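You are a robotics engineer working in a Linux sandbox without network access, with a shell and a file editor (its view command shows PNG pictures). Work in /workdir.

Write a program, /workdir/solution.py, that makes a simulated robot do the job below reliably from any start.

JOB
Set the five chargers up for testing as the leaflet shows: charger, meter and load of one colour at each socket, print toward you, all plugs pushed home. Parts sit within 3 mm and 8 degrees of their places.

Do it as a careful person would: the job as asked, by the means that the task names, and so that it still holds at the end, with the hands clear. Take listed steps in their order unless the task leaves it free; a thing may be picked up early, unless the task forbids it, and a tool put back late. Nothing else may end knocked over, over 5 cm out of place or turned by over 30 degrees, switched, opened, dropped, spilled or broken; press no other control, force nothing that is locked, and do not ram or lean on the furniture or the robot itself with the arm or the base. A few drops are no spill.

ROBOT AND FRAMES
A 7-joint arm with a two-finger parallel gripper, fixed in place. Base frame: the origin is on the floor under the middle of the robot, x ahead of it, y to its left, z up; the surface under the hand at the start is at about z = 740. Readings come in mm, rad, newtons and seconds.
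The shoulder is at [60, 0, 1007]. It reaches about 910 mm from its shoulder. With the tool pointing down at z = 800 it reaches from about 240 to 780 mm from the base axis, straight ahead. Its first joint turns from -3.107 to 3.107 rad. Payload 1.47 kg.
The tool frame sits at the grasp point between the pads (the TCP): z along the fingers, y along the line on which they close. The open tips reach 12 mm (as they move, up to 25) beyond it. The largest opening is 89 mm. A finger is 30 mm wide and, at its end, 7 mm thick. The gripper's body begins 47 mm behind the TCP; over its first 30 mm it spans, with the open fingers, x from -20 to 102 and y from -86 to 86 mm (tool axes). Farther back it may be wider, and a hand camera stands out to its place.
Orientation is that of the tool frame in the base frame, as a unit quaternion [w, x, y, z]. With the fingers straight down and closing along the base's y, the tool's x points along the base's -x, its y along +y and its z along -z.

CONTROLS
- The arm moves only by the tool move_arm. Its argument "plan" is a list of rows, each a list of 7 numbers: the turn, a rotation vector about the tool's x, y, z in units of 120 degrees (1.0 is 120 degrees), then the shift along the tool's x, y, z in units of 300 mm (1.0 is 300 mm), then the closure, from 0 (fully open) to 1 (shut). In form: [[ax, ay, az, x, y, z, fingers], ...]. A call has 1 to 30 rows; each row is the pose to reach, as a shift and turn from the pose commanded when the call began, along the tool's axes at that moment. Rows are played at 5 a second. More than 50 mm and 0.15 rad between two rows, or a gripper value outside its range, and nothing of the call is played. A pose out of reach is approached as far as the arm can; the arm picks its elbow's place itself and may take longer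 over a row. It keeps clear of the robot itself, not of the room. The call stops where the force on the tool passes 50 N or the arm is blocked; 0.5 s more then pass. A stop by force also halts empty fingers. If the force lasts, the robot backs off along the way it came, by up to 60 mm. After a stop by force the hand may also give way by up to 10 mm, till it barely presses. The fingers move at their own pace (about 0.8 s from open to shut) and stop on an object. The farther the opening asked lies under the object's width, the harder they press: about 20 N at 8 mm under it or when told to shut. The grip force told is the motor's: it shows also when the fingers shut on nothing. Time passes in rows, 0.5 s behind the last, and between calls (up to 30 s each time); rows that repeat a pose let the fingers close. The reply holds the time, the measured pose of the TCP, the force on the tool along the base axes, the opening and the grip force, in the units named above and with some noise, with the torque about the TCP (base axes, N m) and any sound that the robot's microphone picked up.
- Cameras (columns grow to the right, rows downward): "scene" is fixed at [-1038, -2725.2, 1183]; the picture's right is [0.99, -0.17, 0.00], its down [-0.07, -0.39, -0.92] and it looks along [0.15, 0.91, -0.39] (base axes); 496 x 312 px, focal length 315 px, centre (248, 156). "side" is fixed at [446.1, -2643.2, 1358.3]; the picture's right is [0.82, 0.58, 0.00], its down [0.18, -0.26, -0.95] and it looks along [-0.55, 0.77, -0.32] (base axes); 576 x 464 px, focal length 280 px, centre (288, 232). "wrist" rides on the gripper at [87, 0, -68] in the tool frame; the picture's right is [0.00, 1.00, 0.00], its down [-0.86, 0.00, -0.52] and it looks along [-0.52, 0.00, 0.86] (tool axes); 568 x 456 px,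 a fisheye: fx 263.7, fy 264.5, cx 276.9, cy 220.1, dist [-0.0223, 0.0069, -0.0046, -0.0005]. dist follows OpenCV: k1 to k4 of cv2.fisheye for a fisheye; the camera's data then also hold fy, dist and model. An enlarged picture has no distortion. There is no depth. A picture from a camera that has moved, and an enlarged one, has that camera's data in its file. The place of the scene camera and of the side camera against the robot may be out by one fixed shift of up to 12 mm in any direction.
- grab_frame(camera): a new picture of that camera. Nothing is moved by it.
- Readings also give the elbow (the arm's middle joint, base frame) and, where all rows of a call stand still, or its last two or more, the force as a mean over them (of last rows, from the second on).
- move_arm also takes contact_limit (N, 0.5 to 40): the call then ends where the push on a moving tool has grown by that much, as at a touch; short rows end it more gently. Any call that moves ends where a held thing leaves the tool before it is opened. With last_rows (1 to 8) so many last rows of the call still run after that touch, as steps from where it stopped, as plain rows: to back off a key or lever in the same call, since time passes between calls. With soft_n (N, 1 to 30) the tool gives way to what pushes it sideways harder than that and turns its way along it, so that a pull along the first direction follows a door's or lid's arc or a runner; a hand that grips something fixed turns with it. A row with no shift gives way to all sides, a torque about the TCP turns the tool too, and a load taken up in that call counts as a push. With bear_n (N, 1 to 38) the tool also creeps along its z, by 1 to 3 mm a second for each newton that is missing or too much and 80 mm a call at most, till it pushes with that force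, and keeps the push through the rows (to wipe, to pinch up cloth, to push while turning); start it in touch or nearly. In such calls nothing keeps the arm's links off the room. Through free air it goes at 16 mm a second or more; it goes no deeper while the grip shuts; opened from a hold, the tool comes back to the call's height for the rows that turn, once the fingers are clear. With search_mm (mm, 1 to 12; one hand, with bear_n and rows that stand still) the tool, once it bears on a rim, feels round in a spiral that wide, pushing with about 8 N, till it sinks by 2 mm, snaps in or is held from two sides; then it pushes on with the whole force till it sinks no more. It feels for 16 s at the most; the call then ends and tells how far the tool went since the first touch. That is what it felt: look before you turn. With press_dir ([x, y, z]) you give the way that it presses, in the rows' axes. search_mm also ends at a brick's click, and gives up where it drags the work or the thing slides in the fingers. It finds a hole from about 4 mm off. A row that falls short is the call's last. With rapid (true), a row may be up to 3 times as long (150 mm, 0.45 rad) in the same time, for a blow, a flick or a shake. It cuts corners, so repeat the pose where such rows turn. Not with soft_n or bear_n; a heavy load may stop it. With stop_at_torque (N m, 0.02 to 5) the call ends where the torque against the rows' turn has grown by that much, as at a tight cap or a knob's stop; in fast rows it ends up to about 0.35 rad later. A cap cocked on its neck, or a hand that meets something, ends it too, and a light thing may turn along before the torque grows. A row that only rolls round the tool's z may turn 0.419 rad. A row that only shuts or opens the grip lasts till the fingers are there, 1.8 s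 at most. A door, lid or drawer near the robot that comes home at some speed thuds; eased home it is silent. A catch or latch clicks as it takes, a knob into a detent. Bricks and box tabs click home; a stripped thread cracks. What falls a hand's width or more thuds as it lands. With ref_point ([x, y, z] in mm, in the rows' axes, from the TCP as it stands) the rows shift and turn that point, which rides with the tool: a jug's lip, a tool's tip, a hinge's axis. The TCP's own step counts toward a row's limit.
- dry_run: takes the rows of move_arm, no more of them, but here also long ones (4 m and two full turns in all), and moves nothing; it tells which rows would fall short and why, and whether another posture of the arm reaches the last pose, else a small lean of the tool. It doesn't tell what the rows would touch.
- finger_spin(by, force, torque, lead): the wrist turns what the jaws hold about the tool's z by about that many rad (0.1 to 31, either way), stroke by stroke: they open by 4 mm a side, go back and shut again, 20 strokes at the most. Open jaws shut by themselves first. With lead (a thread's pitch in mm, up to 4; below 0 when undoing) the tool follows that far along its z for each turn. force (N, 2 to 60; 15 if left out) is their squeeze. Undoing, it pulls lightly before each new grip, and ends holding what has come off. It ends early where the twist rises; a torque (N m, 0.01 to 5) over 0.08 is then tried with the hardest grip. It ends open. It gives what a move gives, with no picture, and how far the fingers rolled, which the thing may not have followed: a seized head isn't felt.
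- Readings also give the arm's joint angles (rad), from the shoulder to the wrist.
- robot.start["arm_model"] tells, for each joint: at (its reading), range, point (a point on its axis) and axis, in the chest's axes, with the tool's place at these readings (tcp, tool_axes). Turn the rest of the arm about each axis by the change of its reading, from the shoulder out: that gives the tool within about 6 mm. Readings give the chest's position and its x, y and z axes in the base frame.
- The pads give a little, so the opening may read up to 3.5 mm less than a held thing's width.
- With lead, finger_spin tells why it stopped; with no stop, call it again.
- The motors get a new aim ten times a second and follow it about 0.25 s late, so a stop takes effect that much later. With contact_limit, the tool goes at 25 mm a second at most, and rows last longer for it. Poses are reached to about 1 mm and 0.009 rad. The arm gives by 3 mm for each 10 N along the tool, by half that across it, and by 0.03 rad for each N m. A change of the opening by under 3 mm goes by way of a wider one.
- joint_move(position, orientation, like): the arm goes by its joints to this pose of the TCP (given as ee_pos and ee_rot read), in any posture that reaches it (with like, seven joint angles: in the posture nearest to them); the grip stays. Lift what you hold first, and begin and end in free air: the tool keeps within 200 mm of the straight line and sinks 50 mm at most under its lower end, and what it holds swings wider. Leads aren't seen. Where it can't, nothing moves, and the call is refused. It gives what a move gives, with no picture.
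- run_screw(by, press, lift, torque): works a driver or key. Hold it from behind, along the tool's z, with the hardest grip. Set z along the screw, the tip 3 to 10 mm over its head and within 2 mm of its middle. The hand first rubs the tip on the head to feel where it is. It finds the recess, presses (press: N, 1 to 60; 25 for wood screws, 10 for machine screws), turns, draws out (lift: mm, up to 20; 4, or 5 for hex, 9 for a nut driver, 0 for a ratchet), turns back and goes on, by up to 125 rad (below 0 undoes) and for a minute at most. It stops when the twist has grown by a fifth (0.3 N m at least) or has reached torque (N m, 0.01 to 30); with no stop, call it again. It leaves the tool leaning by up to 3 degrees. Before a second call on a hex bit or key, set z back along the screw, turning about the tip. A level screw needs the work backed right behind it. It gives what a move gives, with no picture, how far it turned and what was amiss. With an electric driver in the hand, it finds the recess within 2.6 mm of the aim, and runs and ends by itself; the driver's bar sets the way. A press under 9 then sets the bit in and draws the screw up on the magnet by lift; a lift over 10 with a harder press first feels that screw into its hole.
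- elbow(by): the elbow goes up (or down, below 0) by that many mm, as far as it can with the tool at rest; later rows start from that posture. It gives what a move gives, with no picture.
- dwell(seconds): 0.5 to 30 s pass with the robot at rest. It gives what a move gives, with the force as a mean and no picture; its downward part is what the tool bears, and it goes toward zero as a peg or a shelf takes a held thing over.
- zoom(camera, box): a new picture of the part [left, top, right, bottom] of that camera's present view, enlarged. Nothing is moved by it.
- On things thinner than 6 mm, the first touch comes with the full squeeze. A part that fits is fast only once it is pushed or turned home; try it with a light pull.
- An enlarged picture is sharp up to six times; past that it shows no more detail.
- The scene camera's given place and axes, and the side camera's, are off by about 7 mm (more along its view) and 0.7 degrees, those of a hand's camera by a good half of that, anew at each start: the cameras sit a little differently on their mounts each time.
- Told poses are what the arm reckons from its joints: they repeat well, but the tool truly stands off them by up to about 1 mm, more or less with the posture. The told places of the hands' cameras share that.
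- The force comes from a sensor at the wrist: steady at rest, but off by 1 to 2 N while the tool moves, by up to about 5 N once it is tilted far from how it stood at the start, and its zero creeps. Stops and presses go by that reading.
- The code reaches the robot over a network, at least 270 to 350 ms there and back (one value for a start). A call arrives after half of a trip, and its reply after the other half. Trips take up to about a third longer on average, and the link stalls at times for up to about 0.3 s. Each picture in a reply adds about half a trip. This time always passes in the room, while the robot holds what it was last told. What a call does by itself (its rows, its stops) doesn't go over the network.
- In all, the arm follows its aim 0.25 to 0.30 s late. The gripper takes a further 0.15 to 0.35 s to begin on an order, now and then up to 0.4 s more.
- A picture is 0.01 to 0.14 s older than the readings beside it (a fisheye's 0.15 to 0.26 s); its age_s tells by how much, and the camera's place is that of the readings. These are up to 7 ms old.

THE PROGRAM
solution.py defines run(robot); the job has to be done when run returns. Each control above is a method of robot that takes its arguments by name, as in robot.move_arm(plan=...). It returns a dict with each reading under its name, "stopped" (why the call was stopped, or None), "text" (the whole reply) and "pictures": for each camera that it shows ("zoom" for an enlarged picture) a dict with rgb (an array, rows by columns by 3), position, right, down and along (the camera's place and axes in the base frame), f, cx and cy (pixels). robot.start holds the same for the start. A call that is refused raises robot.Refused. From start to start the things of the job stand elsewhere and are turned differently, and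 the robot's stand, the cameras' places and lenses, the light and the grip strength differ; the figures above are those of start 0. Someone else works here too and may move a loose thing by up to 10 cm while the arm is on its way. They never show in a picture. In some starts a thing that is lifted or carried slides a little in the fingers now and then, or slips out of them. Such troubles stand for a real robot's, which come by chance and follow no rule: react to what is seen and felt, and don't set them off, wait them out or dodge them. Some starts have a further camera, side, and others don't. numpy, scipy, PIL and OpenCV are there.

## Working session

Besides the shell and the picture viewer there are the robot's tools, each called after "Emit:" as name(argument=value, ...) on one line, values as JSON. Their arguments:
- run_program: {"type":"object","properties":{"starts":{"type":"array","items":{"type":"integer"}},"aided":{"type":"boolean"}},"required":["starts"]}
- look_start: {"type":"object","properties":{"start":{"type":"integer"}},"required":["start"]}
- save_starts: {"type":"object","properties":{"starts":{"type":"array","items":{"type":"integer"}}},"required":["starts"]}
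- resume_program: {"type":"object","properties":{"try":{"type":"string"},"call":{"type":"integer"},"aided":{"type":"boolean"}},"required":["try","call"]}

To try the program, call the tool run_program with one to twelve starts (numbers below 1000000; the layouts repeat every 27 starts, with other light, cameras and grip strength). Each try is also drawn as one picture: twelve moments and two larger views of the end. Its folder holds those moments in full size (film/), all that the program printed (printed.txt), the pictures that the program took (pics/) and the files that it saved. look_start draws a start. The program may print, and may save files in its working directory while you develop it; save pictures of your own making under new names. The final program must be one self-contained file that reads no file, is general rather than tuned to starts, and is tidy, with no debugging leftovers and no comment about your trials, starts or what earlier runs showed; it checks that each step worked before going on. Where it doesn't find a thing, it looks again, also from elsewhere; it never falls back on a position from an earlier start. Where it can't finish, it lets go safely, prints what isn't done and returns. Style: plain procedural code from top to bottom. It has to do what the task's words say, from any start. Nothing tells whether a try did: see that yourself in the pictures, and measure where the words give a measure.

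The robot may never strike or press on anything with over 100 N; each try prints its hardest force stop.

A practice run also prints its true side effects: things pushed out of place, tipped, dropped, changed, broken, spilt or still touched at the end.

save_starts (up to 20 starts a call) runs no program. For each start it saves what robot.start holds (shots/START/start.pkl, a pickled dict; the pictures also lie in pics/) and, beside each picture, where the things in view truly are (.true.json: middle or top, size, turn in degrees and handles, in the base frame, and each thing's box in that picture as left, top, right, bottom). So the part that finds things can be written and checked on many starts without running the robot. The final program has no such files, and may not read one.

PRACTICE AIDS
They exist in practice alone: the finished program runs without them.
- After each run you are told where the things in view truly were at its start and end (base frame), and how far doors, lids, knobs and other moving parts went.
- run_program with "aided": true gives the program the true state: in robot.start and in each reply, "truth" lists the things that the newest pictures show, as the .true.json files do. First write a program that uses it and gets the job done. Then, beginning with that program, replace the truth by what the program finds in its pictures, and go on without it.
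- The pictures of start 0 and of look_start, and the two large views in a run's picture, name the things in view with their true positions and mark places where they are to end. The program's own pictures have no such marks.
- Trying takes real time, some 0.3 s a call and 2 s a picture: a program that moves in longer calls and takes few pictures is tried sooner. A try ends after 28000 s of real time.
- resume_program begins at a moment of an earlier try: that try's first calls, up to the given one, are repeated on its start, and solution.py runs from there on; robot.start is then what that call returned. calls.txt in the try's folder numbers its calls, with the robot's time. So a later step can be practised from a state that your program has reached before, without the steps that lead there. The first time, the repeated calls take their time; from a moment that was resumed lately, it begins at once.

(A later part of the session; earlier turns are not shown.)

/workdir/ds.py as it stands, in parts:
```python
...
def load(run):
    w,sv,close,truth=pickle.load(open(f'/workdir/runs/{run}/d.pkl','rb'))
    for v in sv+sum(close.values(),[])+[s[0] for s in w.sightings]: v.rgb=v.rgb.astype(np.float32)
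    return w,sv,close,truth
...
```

```bash
cd /workdir && awk '$1>=485 && $1<=700' runs/032_start121/trace.txt | grep -v " zoom \| dwell \|grab_frame" | python3 -c "
import sys,re
for l in sys.stdin:
    l=l.rstrip().replace('move_arm','mv').replace('joint_move','JM').replace(\"'\",'').replace(', ',',').replace('.0,',',').replace('.0]',']').replace('.0)',')').replace('contact_limit','cl')
    l=re.sub(r'stopped in row (\d+): the force on the tool changed by as much as was aske',r'STOP\1',l)
    l=re.sub(r'\] \[(-?[01][.,]?\d*,?){4}\] ','] ',l)
    print(l[:150])
" | head -190
```

```text
486 999.7 mv {rows: 4,to: [0,0,0,0.44]} [483,-79.5,829.2]  [-0.3,0.4,-0.2] 50.4
487 1003.4 mv {cl: 5,rows: 7,to: [0,-0,-60,0.44]} [431.2,-79.2,858.6]  [-0.4,0.7,-0.6] 50.4
488 1006.2 mv {rows: 4,to: [0,0,0,1]} [431.2,-79.2,858.7]  [-0.3,0.3,-0.3] 0.0
489 1009.0 JM {like: [0.52,-0.55,-1.05,2.53,-1.45,0.68,0.73]} [441.3,-277.7,954.9] [0.478,-0.511,-1.018,2.529,-1.422,0.646,0.712] 0.0
490 1011.8 JM {like: [0.27,-0.01,-0.44,2.19,-0.01,0.96,-0.17]} [502.5,-79.6,920.8] [0.295,-0.014,-0.471,2.194,-0.007,0.962,-0.171] 0.0
491 1014.6 mv {cl: 5,rows: 5,to: [8.6,1,39.4,1]} [511.1,-80.3,881.2]  [-0.6,0.1,-0.8] 0.0
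492 1019.8 mv {cl: 4,rows: 30,to: [-11.1,-1,26.6,1]} [504.4,-80.3,865]  [-0.8,0,-0.7] 0.0 stopped in row 22: the force on the tool changed by as much 
493 1022.5 mv {bear_n: 17.2,soft_n: 2.608276253029822,rows: 9,to: [0,0,0,1]} [504.2,-79.8,860.2]  [-3,0.2,14.2] 0.0  heard: snap
494 1025.1 mv {bear_n: 1,soft_n: 2.608276253029822,rows: 9,to: [0,0,0,1]} [501.3,-79.7,860]  [-1,0.2,-0.1] 0.0
495 1028.8 mv {cl: 5,rows: 6,to: [0,0,-60,1]} [501.4,-79.9,920.1]  [-0.5,0.5,-0.9] 0.0
496 1032.5 mv {rows: 4,to: [0,0,0,0.52]} [501.3,-80,920]  [-0.7,0.2,-0.8] 43.6
497 1035.2 JM {like: [1.08,-0.46,-0.93,2.47,1.26,0.49,1.23]} [531.4,143.6,1028.1] [1.03,-0.428,-0.885,2.466,1.295,0.525,1.211] 43.6
498 1038.0 JM {like: [1.88,-0.89,-1.39,2.74,2.53,0.03,2.63]} [291.1,283,867] [1.881,-0.901,-1.398,2.74,2.525,0.033,2.632] [-0.8,0.3,-0.8] 43.6
499 1039.3 JM {like: [2.03,-0.76,-1.61,2.77,2.32,0.26,2.79]} [292,282.6,817.1] [2.026,-0.766,-1.607,2.772,2.33,0.246,2.772] [-1,0.7,-0.8] 43.6
502 1043.1 mv {cl: 5,rows: 4,to: [-0.6,0.5,15,0.52]} [294.7,295.1,809.4]  [-0.7,-0.1,-1] 43.6
503 1046.2 mv {cl: 5,rows: 6,to: [-0.3,-0.1,45.1,0.52]} [301.3,333.8,786.4]  [-0.7,0.1,-0.5] 43.6
504 1048.5 mv {rows: 4,to: [0,0,0,1]} [301.4,333.4,786.1]  [-0.8,-0.2,-1.1] 36.0
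505 1050.7 mv {cl: 12,rows: 4,to: [21.7,0.2,-12.4,1]} [301.2,333.8,811.3]  [-0.9,0.3,-1] 36.0
506 1052.7 mv {rows: 5,to: [30.4,0.3,-17.3,1]} [301.3,333,846.7]  [-1,0.2,-1.2] 36.0
507 1056.0 JM {like: [1.54,-0.56,-0.94,2.33,1.52,0.75,2.73]} [424.2,352.3,1175.4] [1.518,-0.543,-0.929,2.328,1.534,0.77,2.723] 36.0
508 1058.2 JM {like: [0.87,-0.46,-0.01,2.07,0.61,1.13,2.73]} [257,397.5,1191.1] [0.881,-0.456,-0.019,2.072,0.611,1.133,2.726] 36.0
509 1060.9 JM {like: [0.76,-0.36,-0.8,2.04,0.55,1.31,2.41]} [483.7,85.5,1123.3] [0.744,-0.358,-0.784,2.039,0.553,1.307,2.409] [-1.5,0.3,-1] 36.0
510 1063.7 JM {like: [0.65,-0.27,-1.59,2,0.49,1.49,2.09]} [382.4,-253.5,1023.6] [0.651,-0.255,-1.597,1.998,0.494,1.496,2.089] 36.0
511 1067.0 mv {rows: 7,to: [-6.6,-7,29.7,1]} [400.4,-241.3,1001.4]  [-1.2,0.5,-0.8] 36.0
512 1069.6 mv {rows: 7,to: [-4.9,-4.4,27.8,1]} [415.2,-228.2,980.7]  [-0.8,0.5,-1.2] 36.0
513 1071.8 mv {rows: 7,to: [-4.2,-2.8,24.6,1]} [427.2,-215.9,962.6]  [-0.9,0.8,-0.9] 36.0
514 1074.1 mv {rows: 7,to: [-3.1,-1.7,21.8,1]} [436.9,-206.1,946]  [-1,0.6,-1] 36.0
515 1076.4 mv {rows: 7,to: [-2.6,0.9,18.8,1]} [445,-194.9,932.4]  [-1.3,0.5,-1.3] 36.0
516 1078.7 mv {rows: 7,to: [-2.1,1.1,14.4,1]} [451.4,-187.4,921.9]  [-1.1,0.6,-0.7] 36.0
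517 1080.9 mv {rows: 7,to: [-1.9,2.9,11.5,1]} [456.3,-179.2,913.6]  [-0.5,0.4,-0.9] 36.0
518 1083.2 mv {rows: 7,to: [-2.5,3.3,7,1]} [460.5,-174.2,910.3]  [-0.8,0,-0.9] 36.0
519 1085.4 mv {rows: 7,to: [-2.7,4.5,5,1]} [464.2,-168.8,908.1]  [-0.7,0.7,-0.8] 36.0
520 1087.7 mv {rows: 7,to: [-3.5,5.4,0.8,1]} [467.6,-163,910.2]  [-0.9,0.4,-1.1] 36.0
521 1089.8 mv {rows: 6,to: [-3.4,3.9,-1.8,1]} [469.9,-159.4,912.8]  [-0.7,0.3,-0.8] 36.0
522 1091.8 mv {rows: 6,to: [-4.5,4.5,-4.9,1]} [472.1,-156.5,920.2]  [-0.6,0.8,-0.9] 36.0
523 1093.9 mv {rows: 6,to: [-4.3,5.2,-5.3,1]} [474.3,-152.3,927]  [-0.6,0.7,-1] 36.0
524 1096.0 mv {rows: 6,to: [-4.6,5,-7.9,1]} [475,-148.3,937.2]  [-0.4,0.4,-1.1] 36.0
525 1098.0 mv {rows: 6,to: [-5.1,4.9,-8,1]} [475.5,-143.1,946.4]  [-0.5,0.4,-0.7] 36.0
526 1102.0 JM {like: [2.07,0.27,-2.38,2.62,1.04,0.38,1.94]} [476.1,-143.9,897.1] [1.95,0.305,-2.265,2.609,1.089,0.421,1.908] 36.0
527 1104.2 mv {cl: 5,rows: 4,to: [11.8,0.3,20.1,1]} [475.5,-143,873.3]  [-0.6,0.6,-0.9] 36.0
529 1107.6 mv {cl: 5,rows: 4,to: [-12.6,-0,-21.6,1]} [475.5,-143.1,898.4]  [-0.9,0.4,-1.3] 36.0
530 1109.7 JM {like: [2.14,0.56,-2.64,2.39,0.68,0.87,2.29]} [475.2,-142.5,1058.9] [2.025,0.593,-2.559,2.384,0.752,0.915,2.236] [-0.3,0.4,-1.4] 36.0
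531 1112.3 JM {like: [0.9,0.13,-1.32,2.12,0.34,1.21,2.31]} [464.7,-115.3,919.7] [0.867,0.112,-1.281,2.121,0.323,1.208,2.321] [-1,0.2,-1.5] 36.0
532 1114.9 JM {like: [-0.33,-0.3,0,1.85,0,1.55,2.32]} [429.4,-126.9,1143.9] [-0.332,-0.297,0.002,1.845,0,1.557,2.323] 36.0
533 1117.3 JM {like: [-0.33,-0.21,0,2.64,0.54,0.3,2.32]} [475.8,-143.4,899.2] [-0.333,-0.213,0.002,2.646,0.532,0.295,2.328] [-0.8,0.5,-1.5] 36.0
534 1119.5 mv {cl: 5,rows: 4,to: [10.4,-0.1,20.6,1]} [476,-143.7,876.4]  [-0.8,0.6,-0.5] 36.0
536 1122.9 mv {cl: 5,rows: 4,to: [-11.6,0,-22.2,1]} [475.9,-143.8,901.4]  [-1,0.6,-1.2] 36.0
537 1124.3 JM {like: [-0.39,-0.18,0.04,2.55,0.28,0.46,2.55]} [477.7,-143.8,901.8] [-0.429,-0.18,0.073,2.552,0.302,0.464,2.534] 36.0
538 1126.5 mv {cl: 5,rows: 4,to: [7.9,0.1,21.7,1]} [477.2,-143.6,878.6]  [-1.1,0.5,-0.8] 36.0
540 1128.8 mv {cl: 5,rows: 3,to: [4.2,0.1,14.3,1]} [478.7,-144.2,867.2]  [-0.8,0.6,0] 36.0 STOP3
541 1130.5 mv {rows: 4,to: [-9.9,0.1,-28.3,1]} [478.9,-143.9,897.1]  [-1.4,0.5,-1.1] 36.0
542 1131.9 JM {like: [-0.35,-0.26,-0.02,2.48,0.2,0.61,2.63]} [479,-144.3,947.1] [-0.365,-0.26,-0.005,2.48,0.209,0.616,2.625] [-0.6,0.4,-0.9] 36.0
543 1133.1 JM {like: [-0.41,-0.18,0.05,2.55,0.28,0.47,2.55]} [477.7,-143.8,901.5] [-0.347,-0.178,-0.009,2.55,0.255,0.463,2.578] 36.0
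544 1135.3 mv {cl: 5,rows: 4,to: [7.3,0.2,21.6,1]} [477.8,-143.3,878.8]  [-0.8,0.3,-0.9] 36.0
546 1138.2 mv {cl: 5,rows: 4,to: [4.7,-0.3,14.4,1]} [478.7,-144.2,867.2]  [-2.2,0.5,0.3] 36.0 STOP4
547 1140.1 mv {rows: 5,to: [-10,0.1,-28.3,1]} [478.8,-143.9,897.2]  [-0.8,0.4,-0.8] 36.0
548 1141.5 JM {like: [-0.22,-0.27,-0.15,2.49,0.14,0.61,2.67]} [478.4,-144.5,947.9] [-0.243,-0.267,-0.126,2.485,0.154,0.607,2.66] [-1,0.5,-1] 36.0
549 1142.8 JM {like: [-0.41,-0.18,0.06,2.55,0.28,0.47,2.55]} [478.4,-143.8,902] [-0.408,-0.178,0.052,2.548,0.281,0.466,2.557] [-0.5,0.6,-0.5] 36.0
550 1145.1 mv {cl: 5,rows: 4,to: [8,0.2,21.9,1]} [477.2,-143.8,878.5]  [-1.1,0.4,-1.2] 36.0
552 1148.0 mv {cl: 5,rows: 3,to: [4.1,0.1,14.3,1]} [478.5,-144,867.1]  [-1.9,0.6,0.3] 36.0 STOP3
553 1149.9 mv {rows: 5,to: [-9.8,0,-28.4,1]} [479.1,-143.6,897.3]  [-1,0.3,-0.9] 36.0
554 1151.2 JM {like: [-0.32,-0.26,-0.05,2.48,0.19,0.62,2.63]} [479.3,-143.5,947.6] [-0.34,-0.258,-0.026,2.475,0.194,0.623,2.627] [-1.5,0.8,-0.6] 36.0
555 1152.5 JM {like: [-0.41,-0.18,0.06,2.55,0.28,0.47,2.55]} [477.6,-143.4,901.8] [-0.412,-0.18,0.058,2.55,0.284,0.466,2.555] 36.0
556 1154.7 mv {cl: 5,rows: 4,to: [7.3,-0.2,22,1]} [478.1,-144.2,878.3]  [-0.8,0.4,-0.4] 36.0
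558 1157.0 mv {cl: 5,rows: 3,to: [4.7,0.6,13.9,1]} [479.2,-143.2,867]  [-2.1,0.6,0.4] 36.0 STOP3
559 1158.6 mv {rows: 4,to: [-9.6,0.1,-28.4,1]} [479.1,-143,896.9]  [-0.6,0.4,-0.8] 36.0
560 1160.0 JM {like: [-0.37,-0.26,0,2.48,0.2,0.62,2.63]} [479.2,-142.9,946.8] [-0.429,-0.257,0.061,2.473,0.227,0.628,2.613] [-1,0.4,-0.6] 36.0
561 1162.3 JM {like: [0.26,0.53,-0.92,1.61,0.44,1.23,2.86]} [573.2,-254.9,948.3] [0.269,0.525,-0.922,1.613,0.435,1.223,2.868] 36.0
562 1163.5 JM {like: [0.29,0.69,-0.92,1.73,0.63,1.04,2.75]} [572.9,-255.3,848.9] [0.283,0.682,-0.915,1.735,0.621,1.038,2.747] 36.0
563 1165.8 mv {cl: 3,rows: 10,to: [0.2,-0.3,108.5,1]} [572.5,-255.3,822.3]  [-1.5,-0.2,-0.6] 36.0 STOP3
564 1167.9 mv {rows: 4,to: [0,0,0,0.48]} [572.5,-255.3,822.3]  [-1.2,-0.2,-1] 46.4
565 1171.6 mv {cl: 5,rows: 6,to: [0,-0,-60,0.48]} [572.7,-255.6,882.6]  [-1.4,0.2,-0.9] 46.4
566 1173.8 mv {rows: 4,to: [0,0,0,0]} [572.6,-255.6,882.4]  [-1.3,-0.1,-0.8] 88.8
567 1176.7 JM {like: [-0.05,0.31,0.01,1.88,-0.93,1.05,1.36]} [612.6,-162.1,944.3] [-0.038,0.304,0,1.876,-0.932,1.047,1.363] 88.8
570 1180.9 JM {like: [-0.21,-0.07,0.03,2.37,-1.12,0.74,2.44]} [515.5,-185.5,944.1] [-0.08,-0.075,-0.099,2.367,-1.127,0.75,2.452] [-0.5,-0.2,-0.9] 88.8
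573 1185.1 JM {like: [-0.48,0.41,-0.02,1.51,-0.12,1.19,1.4]} [571.8,-307.9,964.8] [-0.476,0.417,-0.024,1.504,-0.124,1.199,1.401] 88.8
576 1189.9 JM {like: [0.38,0.6,-0.95,1.85,0.67,0.83,2.71]} [594.4,-255,871.7] [0.374,0.599,-0.944,1.845,0.663,0.824,2.717] 88.8
579 1194.4 JM {like: [-0.54,0.71,-0.06,1.31,0.24,1.16,1.33]} [617.2,-319.6,871.1] [-0.532,0.707,-0.075,1.314,0.264,1.164,1.311] 88.8
582 1200.4 JM {like: [-0.36,0.33,-0.02,2.07,-0.28,0.36,-1.29]} [611.2,-223.8,866.3] [-0.36,0.328,-0.017,2.07,-0.283,0.367,-1.281] [-0.8,0.4,-0.5] 88.8
585 1218.2 mv {rows: 4,to: [0,0,0,0.44]} [611.5,-223.5,866.2]  [-0.6,0.1,-0.7] 50.0
586 1221.0 JM {like: [-0.48,0.97,0.05,0.8,-0.01,1.55,0.13]} [648.7,-284.5,882.3] [-0.476,0.972,0.04,0.792,-0.005,1.555,0.133] [-1.2,0.3,-1.4] 50.0
587 1222.2 JM {like: [-0.49,0.98,0.06,0.92,-0.02,1.42,0.13]} [647.9,-284.4,833.3] [-0.478,0.983,0.037,0.915,-0.005,1.422,0.127] 50.0
590 1226.0 mv {cl: 5,rows: 4,to: [0.9,-0.7,15,0.44]} [647,-282.3,817.6]  [-0.7,0,-1] 50.0
591 1229.0 mv {cl: 5,rows: 6,to: [-0.5,0.8,45,0.44]} [639,-278.2,773.2]  [-1.1,0.1,-1.3] 50.0
592 1231.1 mv {rows: 4,to: [0,0,0,1]} [639.5,-277.8,773.3]  [-0.5,0,-0.9] 36.0
593 1233.4 mv {cl: 12,rows: 4,to: [-4.8,-0.1,-24.5,1]} [639,-277.9,798.2]  [-1,-0.1,-1.6] 36.0
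594 1235.2 mv {rows: 5,to: [-6.8,-0.1,-34.3,1]} [639.5,-277.7,833]  [-1.3,-0.2,-1.6] 36.0
595 1236.6 JM {like: [-0.47,0.91,0.03,0.89,0.01,1.53,0.13]} [640.1,-277.8,883.6] [-0.471,0.916,0.03,0.887,0.005,1.531,0.136] 36.0
596 1239.4 JM {like: [-0.53,0.42,0.06,1.72,-0.03,1,1.63]} [567.9,-263.8,888.4] [-0.51,0.417,0.037,1.719,-0.023,1.009,1.628] 36.0
597 1240.6 JM {like: [-0.52,0.48,0.05,1.77,-0.03,0.88,1.63]} [568.8,-264.1,838.4] [-0.503,0.487,0.028,1.766,-0.021,0.892,1.627] 36.0
598 1242.8 mv {cl: 5,rows: 4,to: [-0,0.8,23.2,1]} [567.2,-263.6,815]  [-0.9,-0.1,-1.3] 36.0
600 1245.9 mv {cl: 5,rows: 5,to: [-0.3,-0.6,32.6,1]} [568.5,-263.4,782.8]  [-1.1,0.1,-1.1] 36.0
601 1247.3 mv {cl: 5,rows: 3,to: [0.5,0.3,0.4,1]} [567.8,-263.8,782.7]  [-1.1,0.1,-1.4] 36.0
602 1249.0 mv {cl: 3,rows: 5,to: [0.1,-0,6,1]} [567.9,-263.7,777.8]  [-1.1,-0.1,-0.6] 36.0 STOP4
603 1251.0 mv {rows: 4,to: [0,0,0,0.44]} [567.9,-263.7,777.9]  [-1,-0.2,-0.5] 50.4
604 1254.7 mv {cl: 5,rows: 6,to: [-0,0,-60,0.44]} [568,-264.2,838.1]  [-0.9,-0.3,-0.9] 50.4
605 1257.2 mv {rows: 4,to: [0,0,0,0.44]} [568,-264.2,837.9]  [-0.9,-0.1,-1.2] 50.4
606 1258.6 JM {like: [-0.47,0.42,-0.02,1.72,0.02,1.01,1.59]} [567.6,-264.5,888.1] [-0.494,0.417,0.01,1.721,0.009,1.007,1.6] [-0.9,-0.3,-1] 50.4
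607 1263.9 JM {like: [-1.12,0.74,0.24,1.43,0.78,1.52,-2.21]} [534.3,-323.3,906.4] [-1.131,0.742,0.264,1.424,0.768,1.517,-2.197] [-1,0.3,-1] 50.4
608 1265.2 JM {like: [-1.01,0.9,0.1,1.41,0.85,1.46,-2.36]} [534,-322.9,806.4] [-1.018,0.902,0.113,1.41,0.85,1.457,-2.365] [-1,-0.2,-1.4] 50.4
611 1269.0 mv {cl: 5,rows: 3,to: [-1.1,-0.2,14.6,0.44]} [539.5,-311.9,798.1]  [-1,0.3,-1] 50.4
612 1272.0 mv {cl: 5,rows: 5,to: [0.3,0.7,44.8,0.44]} [559.4,-278.3,776.4]  [-1.4,0.1,-1] 50.4
613 1274.1 mv {rows: 4,to: [0,0,0,1]} [559.5,-278.4,776.6]  [-1.1,-0.4,-0.6] 36.0
614 1276.4 mv {cl: 12,rows: 4,to: [21.8,0.1,-12.3,1]} [559.8,-278.7,801.8]  [-1.1,0.2,-1.1] 36.0
615 1278.2 mv {rows: 5,to: [30.5,0.1,-17.2,1]} [559.9,-278.2,836.4]  [-1.4,0.1,-1.2] 36.0
616 1279.6 JM {like: [-1.03,0.71,0.23,1.54,0.85,1.43,-2.25]} [560,-277.7,885.8] [-1.031,0.709,0.232,1.539,0.843,1.424,-2.246] 36.0
617 1282.2 mv {rows: 7,to: [7.6,-1.9,5.8,1]} [562.1,-268.7,889.8]  [-1.1,0.2,-0.9] 36.0
618 1284.5 mv {rows: 7,to: [7,-2.9,5.2,1]} [565.1,-261.1,893.7]  [-1,0.2,-1.2] 36.0
619 1286.8 mv {rows: 7,to: [5.7,-5.7,5,1]} [566.1,-252.9,896.6]  [-1,0,-1] 36.0
620 1289.0 mv {rows: 7,to: [4.9,-7.2,4.5,1]} [567.2,-244.5,901.2]  [-1.2,0.1,-1.2] 36.0
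621 1291.3 mv {rows: 7,to: [2.1,-7.6,4.6,1]} [567.5,-235.4,902.8]  [-1.5,0.4,-0.9] 36.0
622 1293.5 mv {rows: 7,to: [0.9,-8.3,2.6,1]} [566.5,-226.8,906.8]  [-1.1,0.2,-0.8] 36.0
623 1295.8 mv {rows: 7,to: [-0.9,-7.1,2.7,1]} [566.5,-219.6,909.4]  [-1.4,0.1,-0.9] 36.0
624 1298.1 mv {rows: 7,to: [-3.7,-7.2,2.2,1]} [565,-212.8,911.1]  [-1.1,0,-1.1] 36.0
625 1300.3 mv {rows: 7,to: [-5.6,-7.3,1.5,1]} [561.8,-203.6,914.4]  [-1,0.3,-1.1] 36.0
626 1302.6 mv {rows: 7,to: [-5.3,-4.5,1.1,1]} [560,-197.2,916.9]  [-1.2,0.4,-1.1] 36.0
627 1304.8 mv {rows: 7,to: [-7.2,-2.6,0.9,1]} [556.3,-190.2,918.4]  [-1.4,0,-0.8] 36.0
628 1307.1 mv {rows: 7,to: [-7.2,-1.5,-0,1]} [553,-184.6,920.5]  [-1,0.4,-1] 36.0
629 1309.3 mv {rows: 7,to: [-8,0.5,-0.2,1]} [548.9,-177.4,921.7]  [-1.1,0.3,-0.9] 36.0
630 1311.7 mv {rows: 7,to: [-6.6,2.2,-1.8,1]} [544.1,-172.1,923.6]  [-0.8,0.2,-1] 36.0
631 1314.0 mv {rows: 7,to: [-5.9,3.5,-2,1]} [539,-167.4,926.2]  [-0.8,0.5,-1] 36.0
632 1316.3 mv {rows: 7,to: [-4.7,5.1,-1.6,1]} [534.2,-162.6,927.1]  [-1,0.5,-1.2] 36.0
633 1318.5 mv {rows: 7,to: [-3.3,6.2,-2.9,1]} [527.7,-158.7,928.3]  [-0.5,0.1,-1] 36.0
634 1320.8 mv {rows: 7,to: [-2.2,6,-3.4,1]} [522.6,-155.3,930.4]  [-0.7,0.5,-1] 36.0
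635 1322.8 mv {rows: 6,to: [-0.1,6.2,-3.3,1]} [516.1,-151.9,932.7]  [-1.1,0.3,-0.6] 36.0
636 1324.9 mv {rows: 6,to: [1.4,5,-2.5,1]} [510.7,-150,932.9]  [-0.8,0.1,-0.6] 36.0
637 1327.0 mv {rows: 6,to: [1.9,4.8,-3.9,1]} [505,-146.9,934.5]  [-0.3,0.3,-1] 36.0
638 1329.0 mv {rows: 6,to: [3.5,3.2,-4.3,1]} [499.6,-146.2,936.4]  [-0.5,0.1,-0.7] 36.0
639 1331.1 mv {rows: 6,to: [4.6,3.4,-4.5,1]} [492.4,-144.7,937.5]  [-0.8,-0.4,-0.8] 36.0
640 1333.1 mv {rows: 6,to: [4.2,1.8,-4.7,1]} [485.9,-143.3,939.4]  [-1.3,0.5,-0.8] 36.0
641 1334.4 JM {like: [-0.66,-0.16,0.37,2.62,0.88,0.25,2.06]} [485.7,-143.3,888.7] [-0.625,-0.159,0.34,2.62,0.878,0.248,2.054] [-1.3,0.4,-0.9] 36.0
642 1336.5 mv {cl: 5,rows: 4,to: [10.8,-0.3,19.4,1]} [486.5,-143.7,867.5]  [-0.8,0.3,-0.3] 36.0
644 1339.7 mv {cl: 5,rows: 4,to: [8.7,0,13.6,1]} [487.9,-144.5,855.4]  [0.2,0,-0.8] 36.0 STOP4
645 1341.5 mv {rows: 5,to: [-15.1,-0.2,-25.9,1]} [488.3,-144.5,886.1]  [-1.1,0.2,-0.4] 36.0
646 1342.9 JM {like: [-0.73,-0.29,0.39,2.59,0.72,0.4,2.21]} [487.7,-144.3,935.6] [-0.674,-0.283,0.34,2.59,0.709,0.394,2.217] [-0.4,0.4,-0.6] 36.0
647 1344.1 JM {like: [-0.83,-0.31,0.49,2.58,0.78,0.44,2.17]} [485.8,-143.7,939.7] [-0.82,-0.316,0.48,2.581,0.778,0.44,2.169] [-0.9,0.5,-0.5] 36.0
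648 1345.4 JM {like: [-0.79,-0.17,0.5,2.61,0.93,0.27,2.02]} [485.5,-143.5,889.4] [-0.75,-0.169,0.468,2.616,0.93,0.264,2.016] [-0.9,0.3,-0.4] 36.0
649 1347.5 mv {cl: 5,rows: 4,to: [11.4,-0.1,20,1]} [486.2,-143.4,866.3]  [-0.7,0.3,-0.3] 36.0
651 1350.5 mv {cl: 5,rows: 3,to: [8,-0.2,12.6,1]} [486.7,-144.5,857.5]  [0.3,-0.4,-0.7] 36.0 STOP2
652 1352.5 mv {rows: 5,to: [-15,0,-26,1]} [486.9,-144.9,887.5]  [-0.4,0.2,-0.3] 36.0
653 1353.9 JM {like: [-0.83,-0.31,0.49,2.58,0.77,0.44,2.17]} [486.7,-145.1,938.6] [-0.792,-0.304,0.45,2.581,0.759,0.431,2.182] [-1,0.8,-0.6] 36.0
654 1355.0 JM {like: [-0.73,-0.3,0.39,2.59,0.72,0.42,2.21]} [486,-143.5,939] [-0.719,-0.302,0.38,2.588,0.721,0.419,2.211] [-0.9,0.2,-0.4] 36.0
655 1356.3 JM {like: [-0.64,-0.16,0.35,2.62,0.88,0.25,2.06]} [485.6,-143.3,889] [-0.644,-0.162,0.361,2.62,0.887,0.25,2.051] [-1,0.2,-0.4] 36.0
656 1358.5 mv {cl: 5,rows: 4,to: [11.4,-0.4,19.5,1]} [485.5,-143.6,866.8]  [-0.8,0.2,-0.3] 36.0
658 1361.5 mv {cl: 5,rows: 4,to: [7.8,-0,13.4,1]} [487.2,-145,857.8]  [0.1,0.9,0.6] 36.0 STOP3
659 1363.4 mv {rows: 5,to: [-15.2,-0.2,-25.9,1]} [486.4,-144.9,887.4]  [-0.7,0.5,-0.3] 36.0
660 1364.8 JM {like: [-0.7,-0.29,0.36,2.59,0.72,0.4,2.21]} [486,-145.4,938.2] [-0.695,-0.297,0.358,2.594,0.716,0.4,2.21] [-0.8,0.3,-0.7] 36.0
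661 1366.0 JM {like: [-0.73,-0.3,0.39,2.59,0.72,0.42,2.21]} [485.6,-143.4,940] [-0.702,-0.302,0.361,2.587,0.702,0.422,2.229] [-0.9,0.2,-0.8] 36.0
662 1367.2 JM {like: [-0.63,-0.16,0.35,2.62,0.88,0.25,2.06]} [485.2,-143.9,889.2] [-0.62,-0.161,0.33,2.62,0.883,0.253,2.044] [-0.9,0.6,-0.8] 36.0
663 1369.4 mv {cl: 5,rows: 4,to: [11.3,0.3,19.9,1]} [486.2,-142.9,866.3]  [-1.2,0,-0.6] 36.0
665 1372.2 mv {cl: 5,rows: 4,to: [8.2,-0.8,12.6,1]} [486.8,-144.3,858.1]  [-0.6,0.9,-0.7] 36.0 STOP3
666 1373.9 mv {rows: 4,to: [-14.8,-0.2,-26.1,1]} [485.8,-144.6,888.1]  [-0.6,0.6,-0.5] 36.0
667 1375.3 JM {like: [-0.69,-0.29,0.35,2.59,0.68,0.41,2.25]} [485.6,-145.3,938.6] [-0.675,-0.297,0.337,2.592,0.681,0.407,2.243] 36.0
668 1378.2 JM {like: [0.26,0.53,-0.92,1.61,0.44,1.23,2.86]} [572.9,-255.8,948.3] [0.265,0.524,-0.918,1.611,0.433,1.223,2.868] [-0.5,-0.2,-1] 36.0
669 1379.5 JM {like: [0.29,0.69,-0.92,1.73,0.63,1.04,2.75]} [572.9,-255.1,849.2] [0.283,0.681,-0.916,1.735,0.623,1.04,2.745] [-0.5,0.2,-1] 36.0
670 1382.3 mv {cl: 3,rows: 10,to: [0.1,-0.5,108.8,1]} [572.4,-255.9,807.7]  [-1,0.2,0] 36.0 STOP4
671 1384.4 mv {rows: 4,to: [0,0,0,0.48]} [572.5,-255.8,807.7]  [-0.7,0.2,-0.4] 46.0
672 1388.0 mv {cl: 5,rows: 6,to: [0,-0,-60,0.48]} [572.5,-255.9,867.7]  [-1,0,-1] 46.0
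673 1390.3 mv {rows: 4,to: [0,0,0,0]} [572.4,-255.9,867.6]  [-1.2,0.2,-0.5] 88.4
674 1393.2 JM {like: [0.02,0.29,-0.06,1.9,-0.92,1.04,1.36]} [606.5,-159.5,943.8] [0.042,0.286,-0.086,1.904,-0.911,1.03,1.358] [-0.6,0.6,-0.7] 88.4
677 1397.5 JM {like: [-0.29,-0.1,0.11,2.39,-1.11,0.74,2.44]} [508.9,-183.2,943.4] [-0.302,-0.094,0.12,2.389,-1.107,0.74,2.442] 88.4
680 1401.6 JM {like: [-0.48,0.39,-0.03,1.55,-0.12,1.18,1.4]} [565.1,-304.5,965] [-0.471,0.386,-0.033,1.553,-0.12,1.176,1.407] [-0.9,0.3,-0.3] 88.4
683 1406.4 JM {like: [0.44,0.54,-0.99,1.94,0.65,0.79,2.71]} [574.2,-246.9,871.8] [0.438,0.536,-0.986,1.944,0.649,0.784,2.71] 88.4
686 1412.0 JM {like: [0.03,0.25,-0.11,1.93,-0.88,0.82,0.4]} [635.1,-148.4,956.6] [0.04,0.244,-0.127,1.929,-0.869,0.82,0.394] [-0.4,-0.4,-0.7] 88.4
687 1413.2 JM {like: [-0,0.32,-0.09,1.96,-0.97,0.75,0.52]} [634.4,-148.9,906.2] [-0.01,0.321,-0.084,1.963,-0.976,0.756,0.525] 88.4
690 1417.5 JM {like: [-0.58,0.62,-0.02,1.45,0.22,1.11,1.33]} [597.5,-312.1,871.9] [-0.562,0.621,-0.035,1.45,0.23,1.107,1.325] [-0.8,0,-0.4] 88.4
693 1433.6 mv {rows: 4,to: [0,0,0,0.44]} [597.5,-312.1,871.9]  [-1.1,-0.1,-0.5] 50.4
694 1439.6 JM {like: [-0.64,0.93,0.48,0.94,-0.44,1.57,-2.82]} [633.7,-268.3,882.2] [-0.658,0.932,0.517,0.946,-0.468,1.569,-2.808] [-0.5,-0.3,-0.9] 50.
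695 1440.8 JM {like: [-0.68,0.97,0.52,1.03,-0.5,1.46,-2.79]} [633.4,-268.7,832.3] [-0.668,0.972,0.503,1.021,-0.482,1.466,-2.794] [-0.9,-0.6,-0.7] 50.4
698 1444.6 mv {cl: 5,rows: 4,to: [0.6,0.3,15.1,0.44]} [629.2,-267.1,817.2]  [-0.9,-0.6,-0.7] 50.4
699 1447.7 mv {cl: 5,rows: 5,to: [-0.6,-0.4,44.6,0.44]} [620.6,-268.8,773.7]  [-0.5,-0.3,-0.7] 50.4
700 1449.1 mv {cl: 5,rows: 3,to: [0.9,0.4,0.3,0.44]} [620.5,-267.9,773.9]  [-0.8,-0.4,-0.7] 50.4
```

```bash
cd /workdir && ls runs/032_start121 runs/032_start121/film runs/035_start121 && cat runs/032_start121/printed.txt | tail -40 | cut -c1-220; cat solution.py; ls runs/032_start121/pics | tail -50
```

```text
runs/032_start121:
calls.txt
film
film.png
log.txt
pics
printed.txt
solution.py
trace.txt
w.pkl

runs/032_start121/film:
00_0s.png
01_48s.png
02_93s.png
03_138s.png
04_220s.png
05_361s.png
06_560s.png
07_730s.png
08_903s.png
09_1058s.png
10_1303s.png
11_1556s.png

runs/035_start121:
calls.txt
film
film.png
pics
printed.txt
solution.py
Setback: the white charger did not go home.
Setback: a move was stopped: stopped in row 3: the force on the tool changed by as much as was asked; the commanded pose now lies on the row's line, a
Setback: a move was stopped: stopped in row 4: the force on the tool changed by as much as was asked; the commanded pose now lies on the row's line, a
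Setback: a move was stopped: stopped in row 3: the force on the tool changed by as much as was asked; the commanded pose now lies on the row's line, a
Setback: a move was stopped: stopped in row 3: the force on the tool changed by as much as was asked; the commanded pose now lies on the row's line, a
Setback: a move was stopped: stopped in row 4: the force on the tool changed by as much as was asked; the commanded pose now lies on the row's line, a
Setback: a move was stopped: stopped in row 2: the force on the tool changed by as much as was asked; the commanded pose now lies on the row's line, a
Setback: a move was stopped: stopped in row 3: the force on the tool changed by as much as was asked; the commanded pose now lies on the row's line, a
Setback: a move was stopped: stopped in row 3: the force on the tool changed by as much as was asked; the commanded pose now lies on the row's line, a
Setback: a move was stopped: stopped in row 3: the force on the tool changed by as much as was asked; the commanded pose now lies on the row's line, a
ABORT setbacks
real 1972 cpu 119 MB 356
import numpy as np,re
def run(robot):
    def show(tag):
        out={}
        for cam in ('scene','wrist'):
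            for t in robot.grab_frame(camera=cam).get('truth') or []:
                if any(k in t['name'] for k in ('strip','green wall','red wall','yellow wall')): out[t['name'][:9]]=(t['centre'],t.get('yaw'),t.get('tilt'))
        print(tag,out)
    l=[l for l in open('/workdir/runs/032_start121/trace.txt') if l.startswith('526 ')][0]
    v=[eval(x) for x in re.findall(r'\[[^\]]*\]',l)]
    rng=np.random.default_rng(0)
    for i in range(25):
        try:
            o=np.array(v[2])+rng.normal(size=4)*.002
            r=robot.joint_move(position=(np.array(v[1])+rng.normal(size=3)*.7).tolist(),orientation=(o/np.linalg.norm(o)).tolist(),like=(np.array(v[0])+rng.normal(size=7)*.01).tolist()); break
        except robot.Refused: pass
    r=robot.move_arm(plan=[[0,0,0,11.8/300*k,0.001*k,20.1/300*k,1.0] for k in (.5,1,1,1)],contact_limit=5.); print(r['text'][:200].replace('\n',' '))
    show('at 527')
    robot.dwell(seconds=3); show('later')
615_zoom.json
615_zoom.png
621_zoom.json
621_zoom.png
634_wrist.json
634_wrist.png
637_wrist.json
637_wrist.png
640_wrist.json
640_wrist.png
643_zoom.json
643_zoom.png
646_zoom.json
646_zoom.png
649_zoom.json
649_zoom.png
654_zoom.json
654_zoom.png
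665_zoom.json
665_zoom.png
676_zoom.json
676_zoom.png
711_zoom.json
711_zoom.png
718_zoom.json
718_zoom.png
725_zoom.json
725_zoom.png
732_zoom.json
732_zoom.png
745_wrist.json
745_wrist.png
748_wrist.json
748_wrist.png
751_wrist.json
751_wrist.png
754_zoom.json
754_zoom.png
758_zoom.json
758_zoom.png
761_zoom.json
761_zoom.png
766_zoom.json
766_zoom.png
778_zoom.json
778_zoom.png
788_zoom.json
788_zoom.png
823_zoom.json
823_zoom.png
```

View /workdir/runs/032_start121/film.png

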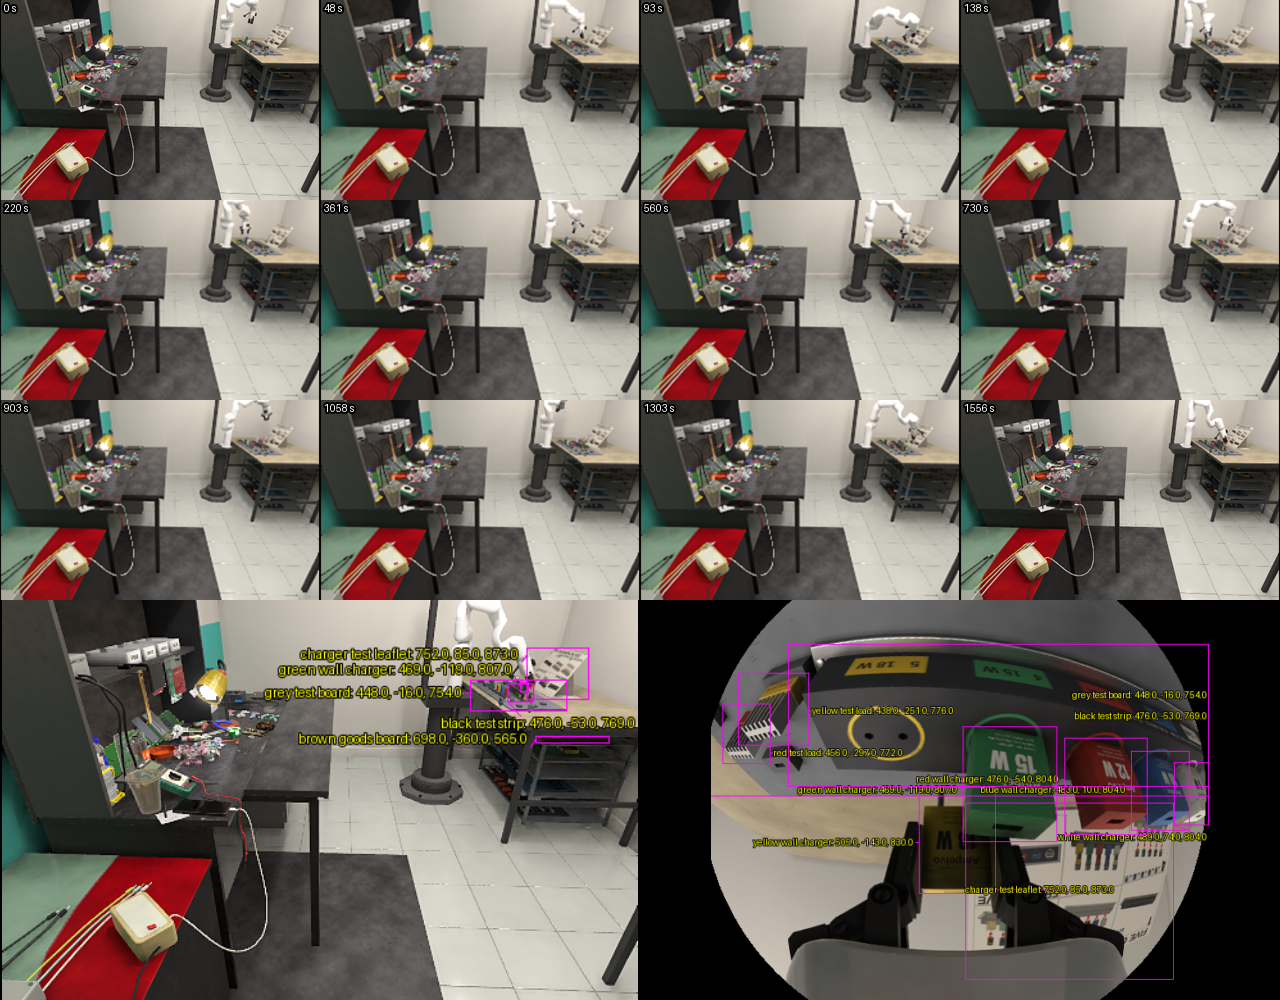

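```bash
cd /workdir && cat mont.py; ls runs/032_start121/pics/*.png | sed 's/.*\///' | tail -48 | tr '\n' ' '; grep -n "zoom\|grab" runs/032_start121/trace.txt | tail -48 | awk '{print $1,$2,$3}' | tr '\n' ';'
```

```text
import cv2,numpy as np,sys
def mont(files,out,cols=3,size=568,flip=False):
    ims=[]
    for f in files:
        im=cv2.imread(f) if isinstance(f,str) else f
        if flip: im=im[::-1,::-1]
        s=size/max(im.shape[:2]); im=cv2.resize(im,None,fx=s,fy=s,interpolation=cv2.INTER_AREA if s<1 else cv2.INTER_CUBIC)
        c=np.zeros((size,size,3),np.uint8); c[:im.shape[0],:im.shape[1]]=im[:size,:size]
        if isinstance(f,str): cv2.putText(c,f.split('/')[-1][:-4],(4,18),0,.55,(0,255,255),1)
        ims.append(c)
    while len(ims)%cols: ims.append(ims[0]*0)
    cv2.imwrite(out,np.vstack([np.hstack(ims[i:i+cols]) for i in range(0,len(ims),cols)]))
if __name__=='__main__':
    mont(sys.argv[4:],sys.argv[1],int(sys.argv[2]),int(sys.argv[3]))
312_zoom.png 323_zoom.png 330_zoom.png 345_zoom.png 375_zoom.png 381_zoom.png 399_zoom.png 414_wrist.png 417_wrist.png 421_wrist.png 424_zoom.png 427_zoom.png 430_zoom.png 444_zoom.png 514_zoom.png 527_zoom.png 538_zoom.png 545_zoom.png 562_zoom.png 591_zoom.png 599_zoom.png 603_zoom.png 609_zoom.png 615_zoom.png 621_zoom.png 634_wrist.png 637_wrist.png 640_wrist.png 643_zoom.png 646_zoom.png 649_zoom.png 654_zoom.png 665_zoom.png 676_zoom.png 711_zoom.png 718_zoom.png 725_zoom.png 732_zoom.png 745_wrist.png 748_wrist.png 751_wrist.png 754_zoom.png 758_zoom.png 761_zoom.png 766_zoom.png 778_zoom.png 788_zoom.png 823_zoom.png 296:268 None zoom;308:278 None zoom;318:285 None zoom;336:299 None zoom;368:326 None zoom;375:332 None zoom;398:349 None zoom;416:363 None grab_frame;419:366 None grab_frame;422:369 None grab_frame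;425:372 None zoom;428:375 None zoom;431:378 None zoom;448:391 None zoom;523:455 None zoom;537:467 None zoom;550:478 None zoom;560:485 None zoom;580:501 None zoom;612:528 None zoom;620:535 None zoom;625:539 None zoom;633:545 None zoom;641:551 None zoom;649:557 None zoom;663:569 None grab_frame;666:572 None grab_frame;669:575 None grab_frame;672:578 None zoom;675:581 None zoom;678:584 None zoom;685:589 None zoom;697:599 None zoom;710:610 None zoom;748:643 None zoom;757:650 None zoom;766:657 None zoom;775:664 None zoom;789:676 None grab_frame;792:679 None grab_frame;795:682 None grab_frame;798:685 None zoom;802:689 None zoom;805:692 None zoom;812:697 None zoom;825:708 None zoom;837:718 None zoom;875:751 None zoom;
```

```bash
cd /workdir && p=runs/032_start121/pics; python3 mont.py v/m.png 4 380 $p/538_zoom.png $p/545_zoom.png $p/591_zoom.png $p/599_zoom.png $p/603_zoom.png $p/621_zoom.png $p/634_wrist.png $p/637_wrist.png $p/711_zoom.png $p/732_zoom.png $p/748_wrist.png $p/823_zoom.png
```

```text
(no output)
```

View /workdir/v/m.png

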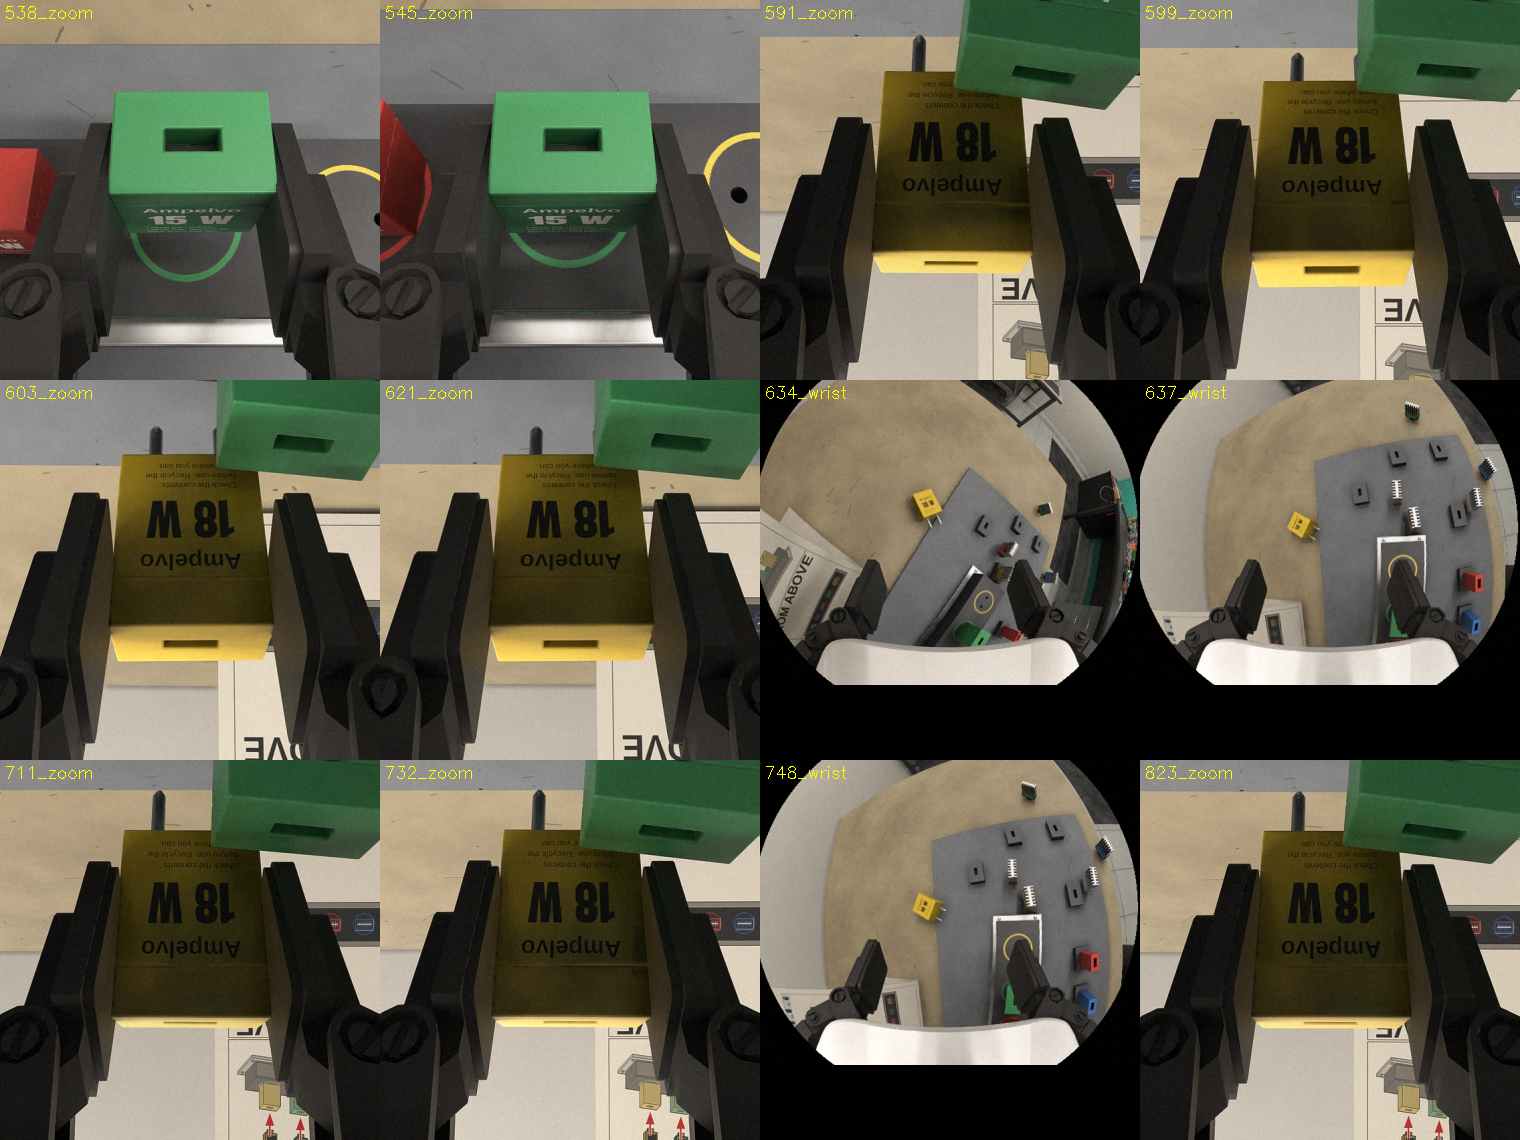

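```bash
cd /workdir && for r in 033 034 035; do echo == $r; cat runs/${r}_start121/printed.txt | cut -c1-400; tail -8 runs/${r}_start121/calls.txt | cut -c1-200; done; sed -n 490,530p runs/032_start121/calls.txt | cut -c1-160; python3 - <<'E'
import json
for s in (13,40):
    try:
        t=json.load(open(f'/workdir/shots/{s}/pics/000_scene.true.json'))
        print(s,[x for x in (t if isinstance(t,list) else t.get('things',t)) if 'strip' in x['name'] or 'board' in x['name']])
    except Exception as e: print(e)
E
```

```text
== 033
at 525 {'red wall charger': ([503.0, -15.0, 804.0], -90.0, 1), 'green wall charger': ([503.0, -79.0, 807.0], -90.0, 1), 'yellow wall charger': ([502.0, -143.0, 912.0], -90.0, 2), 'black test strip': ([503.0, -15.0, 769.0], -90.0, 0)}
Traceback (most recent call last):
  File "solution.py", line 13, in run
    r=robot.joint_move(position=v[1],orientation=(np.array(v[2])/np.linalg.norm(v[2])).tolist(),like=v[0]); print(r['text'][:600])
Refused: it found no way there; nothing moved
520 1085.4 s move_arm
521 1087.4 s move_arm
522 1089.5 s move_arm
523 1091.6 s move_arm
524 1093.6 s move_arm
525 1095.7 s move_arm
526 1096.0 s grab_frame
527 1096.5 s grab_frame
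== 034
2 t: 1099.6
ee_pos: [476.2, -143.2, 897.6]
ee_rot: [0.256, -0.002, 0.967, 0.001]
force: [-0.6, 0.6, -1.2]
moment: [-0.04, -0.17, -0.07]
width: 36.0
gripper_force: 22.7
joint angles: [1.953, 0.305, -2.269, 2.609, 1.084, 0.424, 1.915]
elbow: [76.0, 66.9, 1296.9]
chest position: [-0.0, 0.1, 1007.2]
chest axes: [[1.0, 0.0, 0.0], [0.0, 1.0, 0.0], [0.0, 0.0, 1.0]]
at 526 {'red wall charger': ([503.0, -15.0, 804.0], -90.0, 1), 'green wall charger': ([503.0, -79.0, 807.0], -90.0, 1), 'yellow wall charger': ([501.0, -143.0, 861.0], -90.0, 6), 'black test strip': ([503.0, -15.0, 769.0], -90.0, 0)}
521 1089.8 s move_arm
522 1091.8 s move_arm
523 1093.9 s move_arm
524 1096.0 s move_arm
525 1095.7 s move_arm
526 1099.6 s joint_move
527 1100.0 s grab_frame
528 1100.5 s grab_frame
== 035
t: 1101.8 ee_pos: [475.1, -143.3, 873.7] ee_rot: [0.256, -0.001, 0.967, 0.001] force: [-0.5, 0.7, -0.7] mean force: [-0.64, 0.35, -0.94] moment: [-0.04, -0.11, -0.07] width: 36.0 gripper_force: 22.5 j
at 527 {'red wall ': ([503.0, -15.0, 804.0], -90.0, 1), 'green wal': ([503.0, -79.0, 807.0], -90.0, 1), 'yellow wa': ([502.0, -143.0, 840.0], -90.0, 2), 'black tes': ([503.0, -15.0, 769.0], -90.0, 0)}
later {'red wall ': ([503.0, -15.0, 804.0], -90.0, 1), 'green wal': ([503.0, -79.0, 807.0], -90.0, 1), 'yellow wa': ([502.0, -143.0, 840.0], -90.0, 2), 'black tes': ([503.0, -15.0, 769.0], -90.0, 0)}
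525 1095.7 s move_arm
526 1099.6 s joint_move
527 1101.8 s move_arm
528 1102.2 s grab_frame
529 1102.7 s grab_frame
530 1106.7 s dwell
531 1107.0 s grab_frame
532 1107.5 s grab_frame
490 1011.8 s joint_move
491 1014.6 s move_arm
492 1019.8 s move_arm
493 1022.5 s move_arm
494 1025.1 s move_arm
495 1028.8 s move_arm
496 1032.5 s move_arm
497 1035.2 s joint_move
498 1038.0 s joint_move
499 1039.3 s joint_move
500 1040.7 s dwell
501 1041.0 s zoom
502 1043.1 s move_arm
503 1046.2 s move_arm
504 1048.5 s move_arm
505 1050.7 s move_arm
506 1052.7 s move_arm
507 1056.0 s joint_move
508 1058.2 s joint_move
509 1060.9 s joint_move
510 1063.7 s joint_move
511 1067.0 s move_arm
512 1069.6 s move_arm
513 1071.8 s move_arm
514 1074.1 s move_arm
515 1076.4 s move_arm
516 1078.7 s move_arm
517 1080.9 s move_arm
518 1083.2 s move_arm
519 1085.4 s move_arm
520 1087.7 s move_arm
521 1089.8 s move_arm
522 1091.8 s move_arm
523 1093.9 s move_arm
524 1096.0 s move_arm
525 1098.0 s move_arm
526 1102.0 s joint_move
527 1104.2 s move_arm
528 1104.5 s zoom
529 1107.6 s move_arm
530 1109.7 s joint_move
13 [{'name': 'grey test board', 'centre': [448.0, -15.0, 754.0], 'size': [800.0, 320.0, 29.0], 'yaw': -90.0, 'tilt': 0, 'foot_top_z': [740.0, 769.0], 'box': [371, 64, 441, 95]}]
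40 [{'name': 'black test strip', 'centre': [503.0, -15.0, 769.0], 'size': [360.0, 84.0, 42.0], 'yaw': -90.0, 'tilt': 0, 'foot_top_z': [748.0, 790.0], 'box': [368, 66, 390, 80]}]
```

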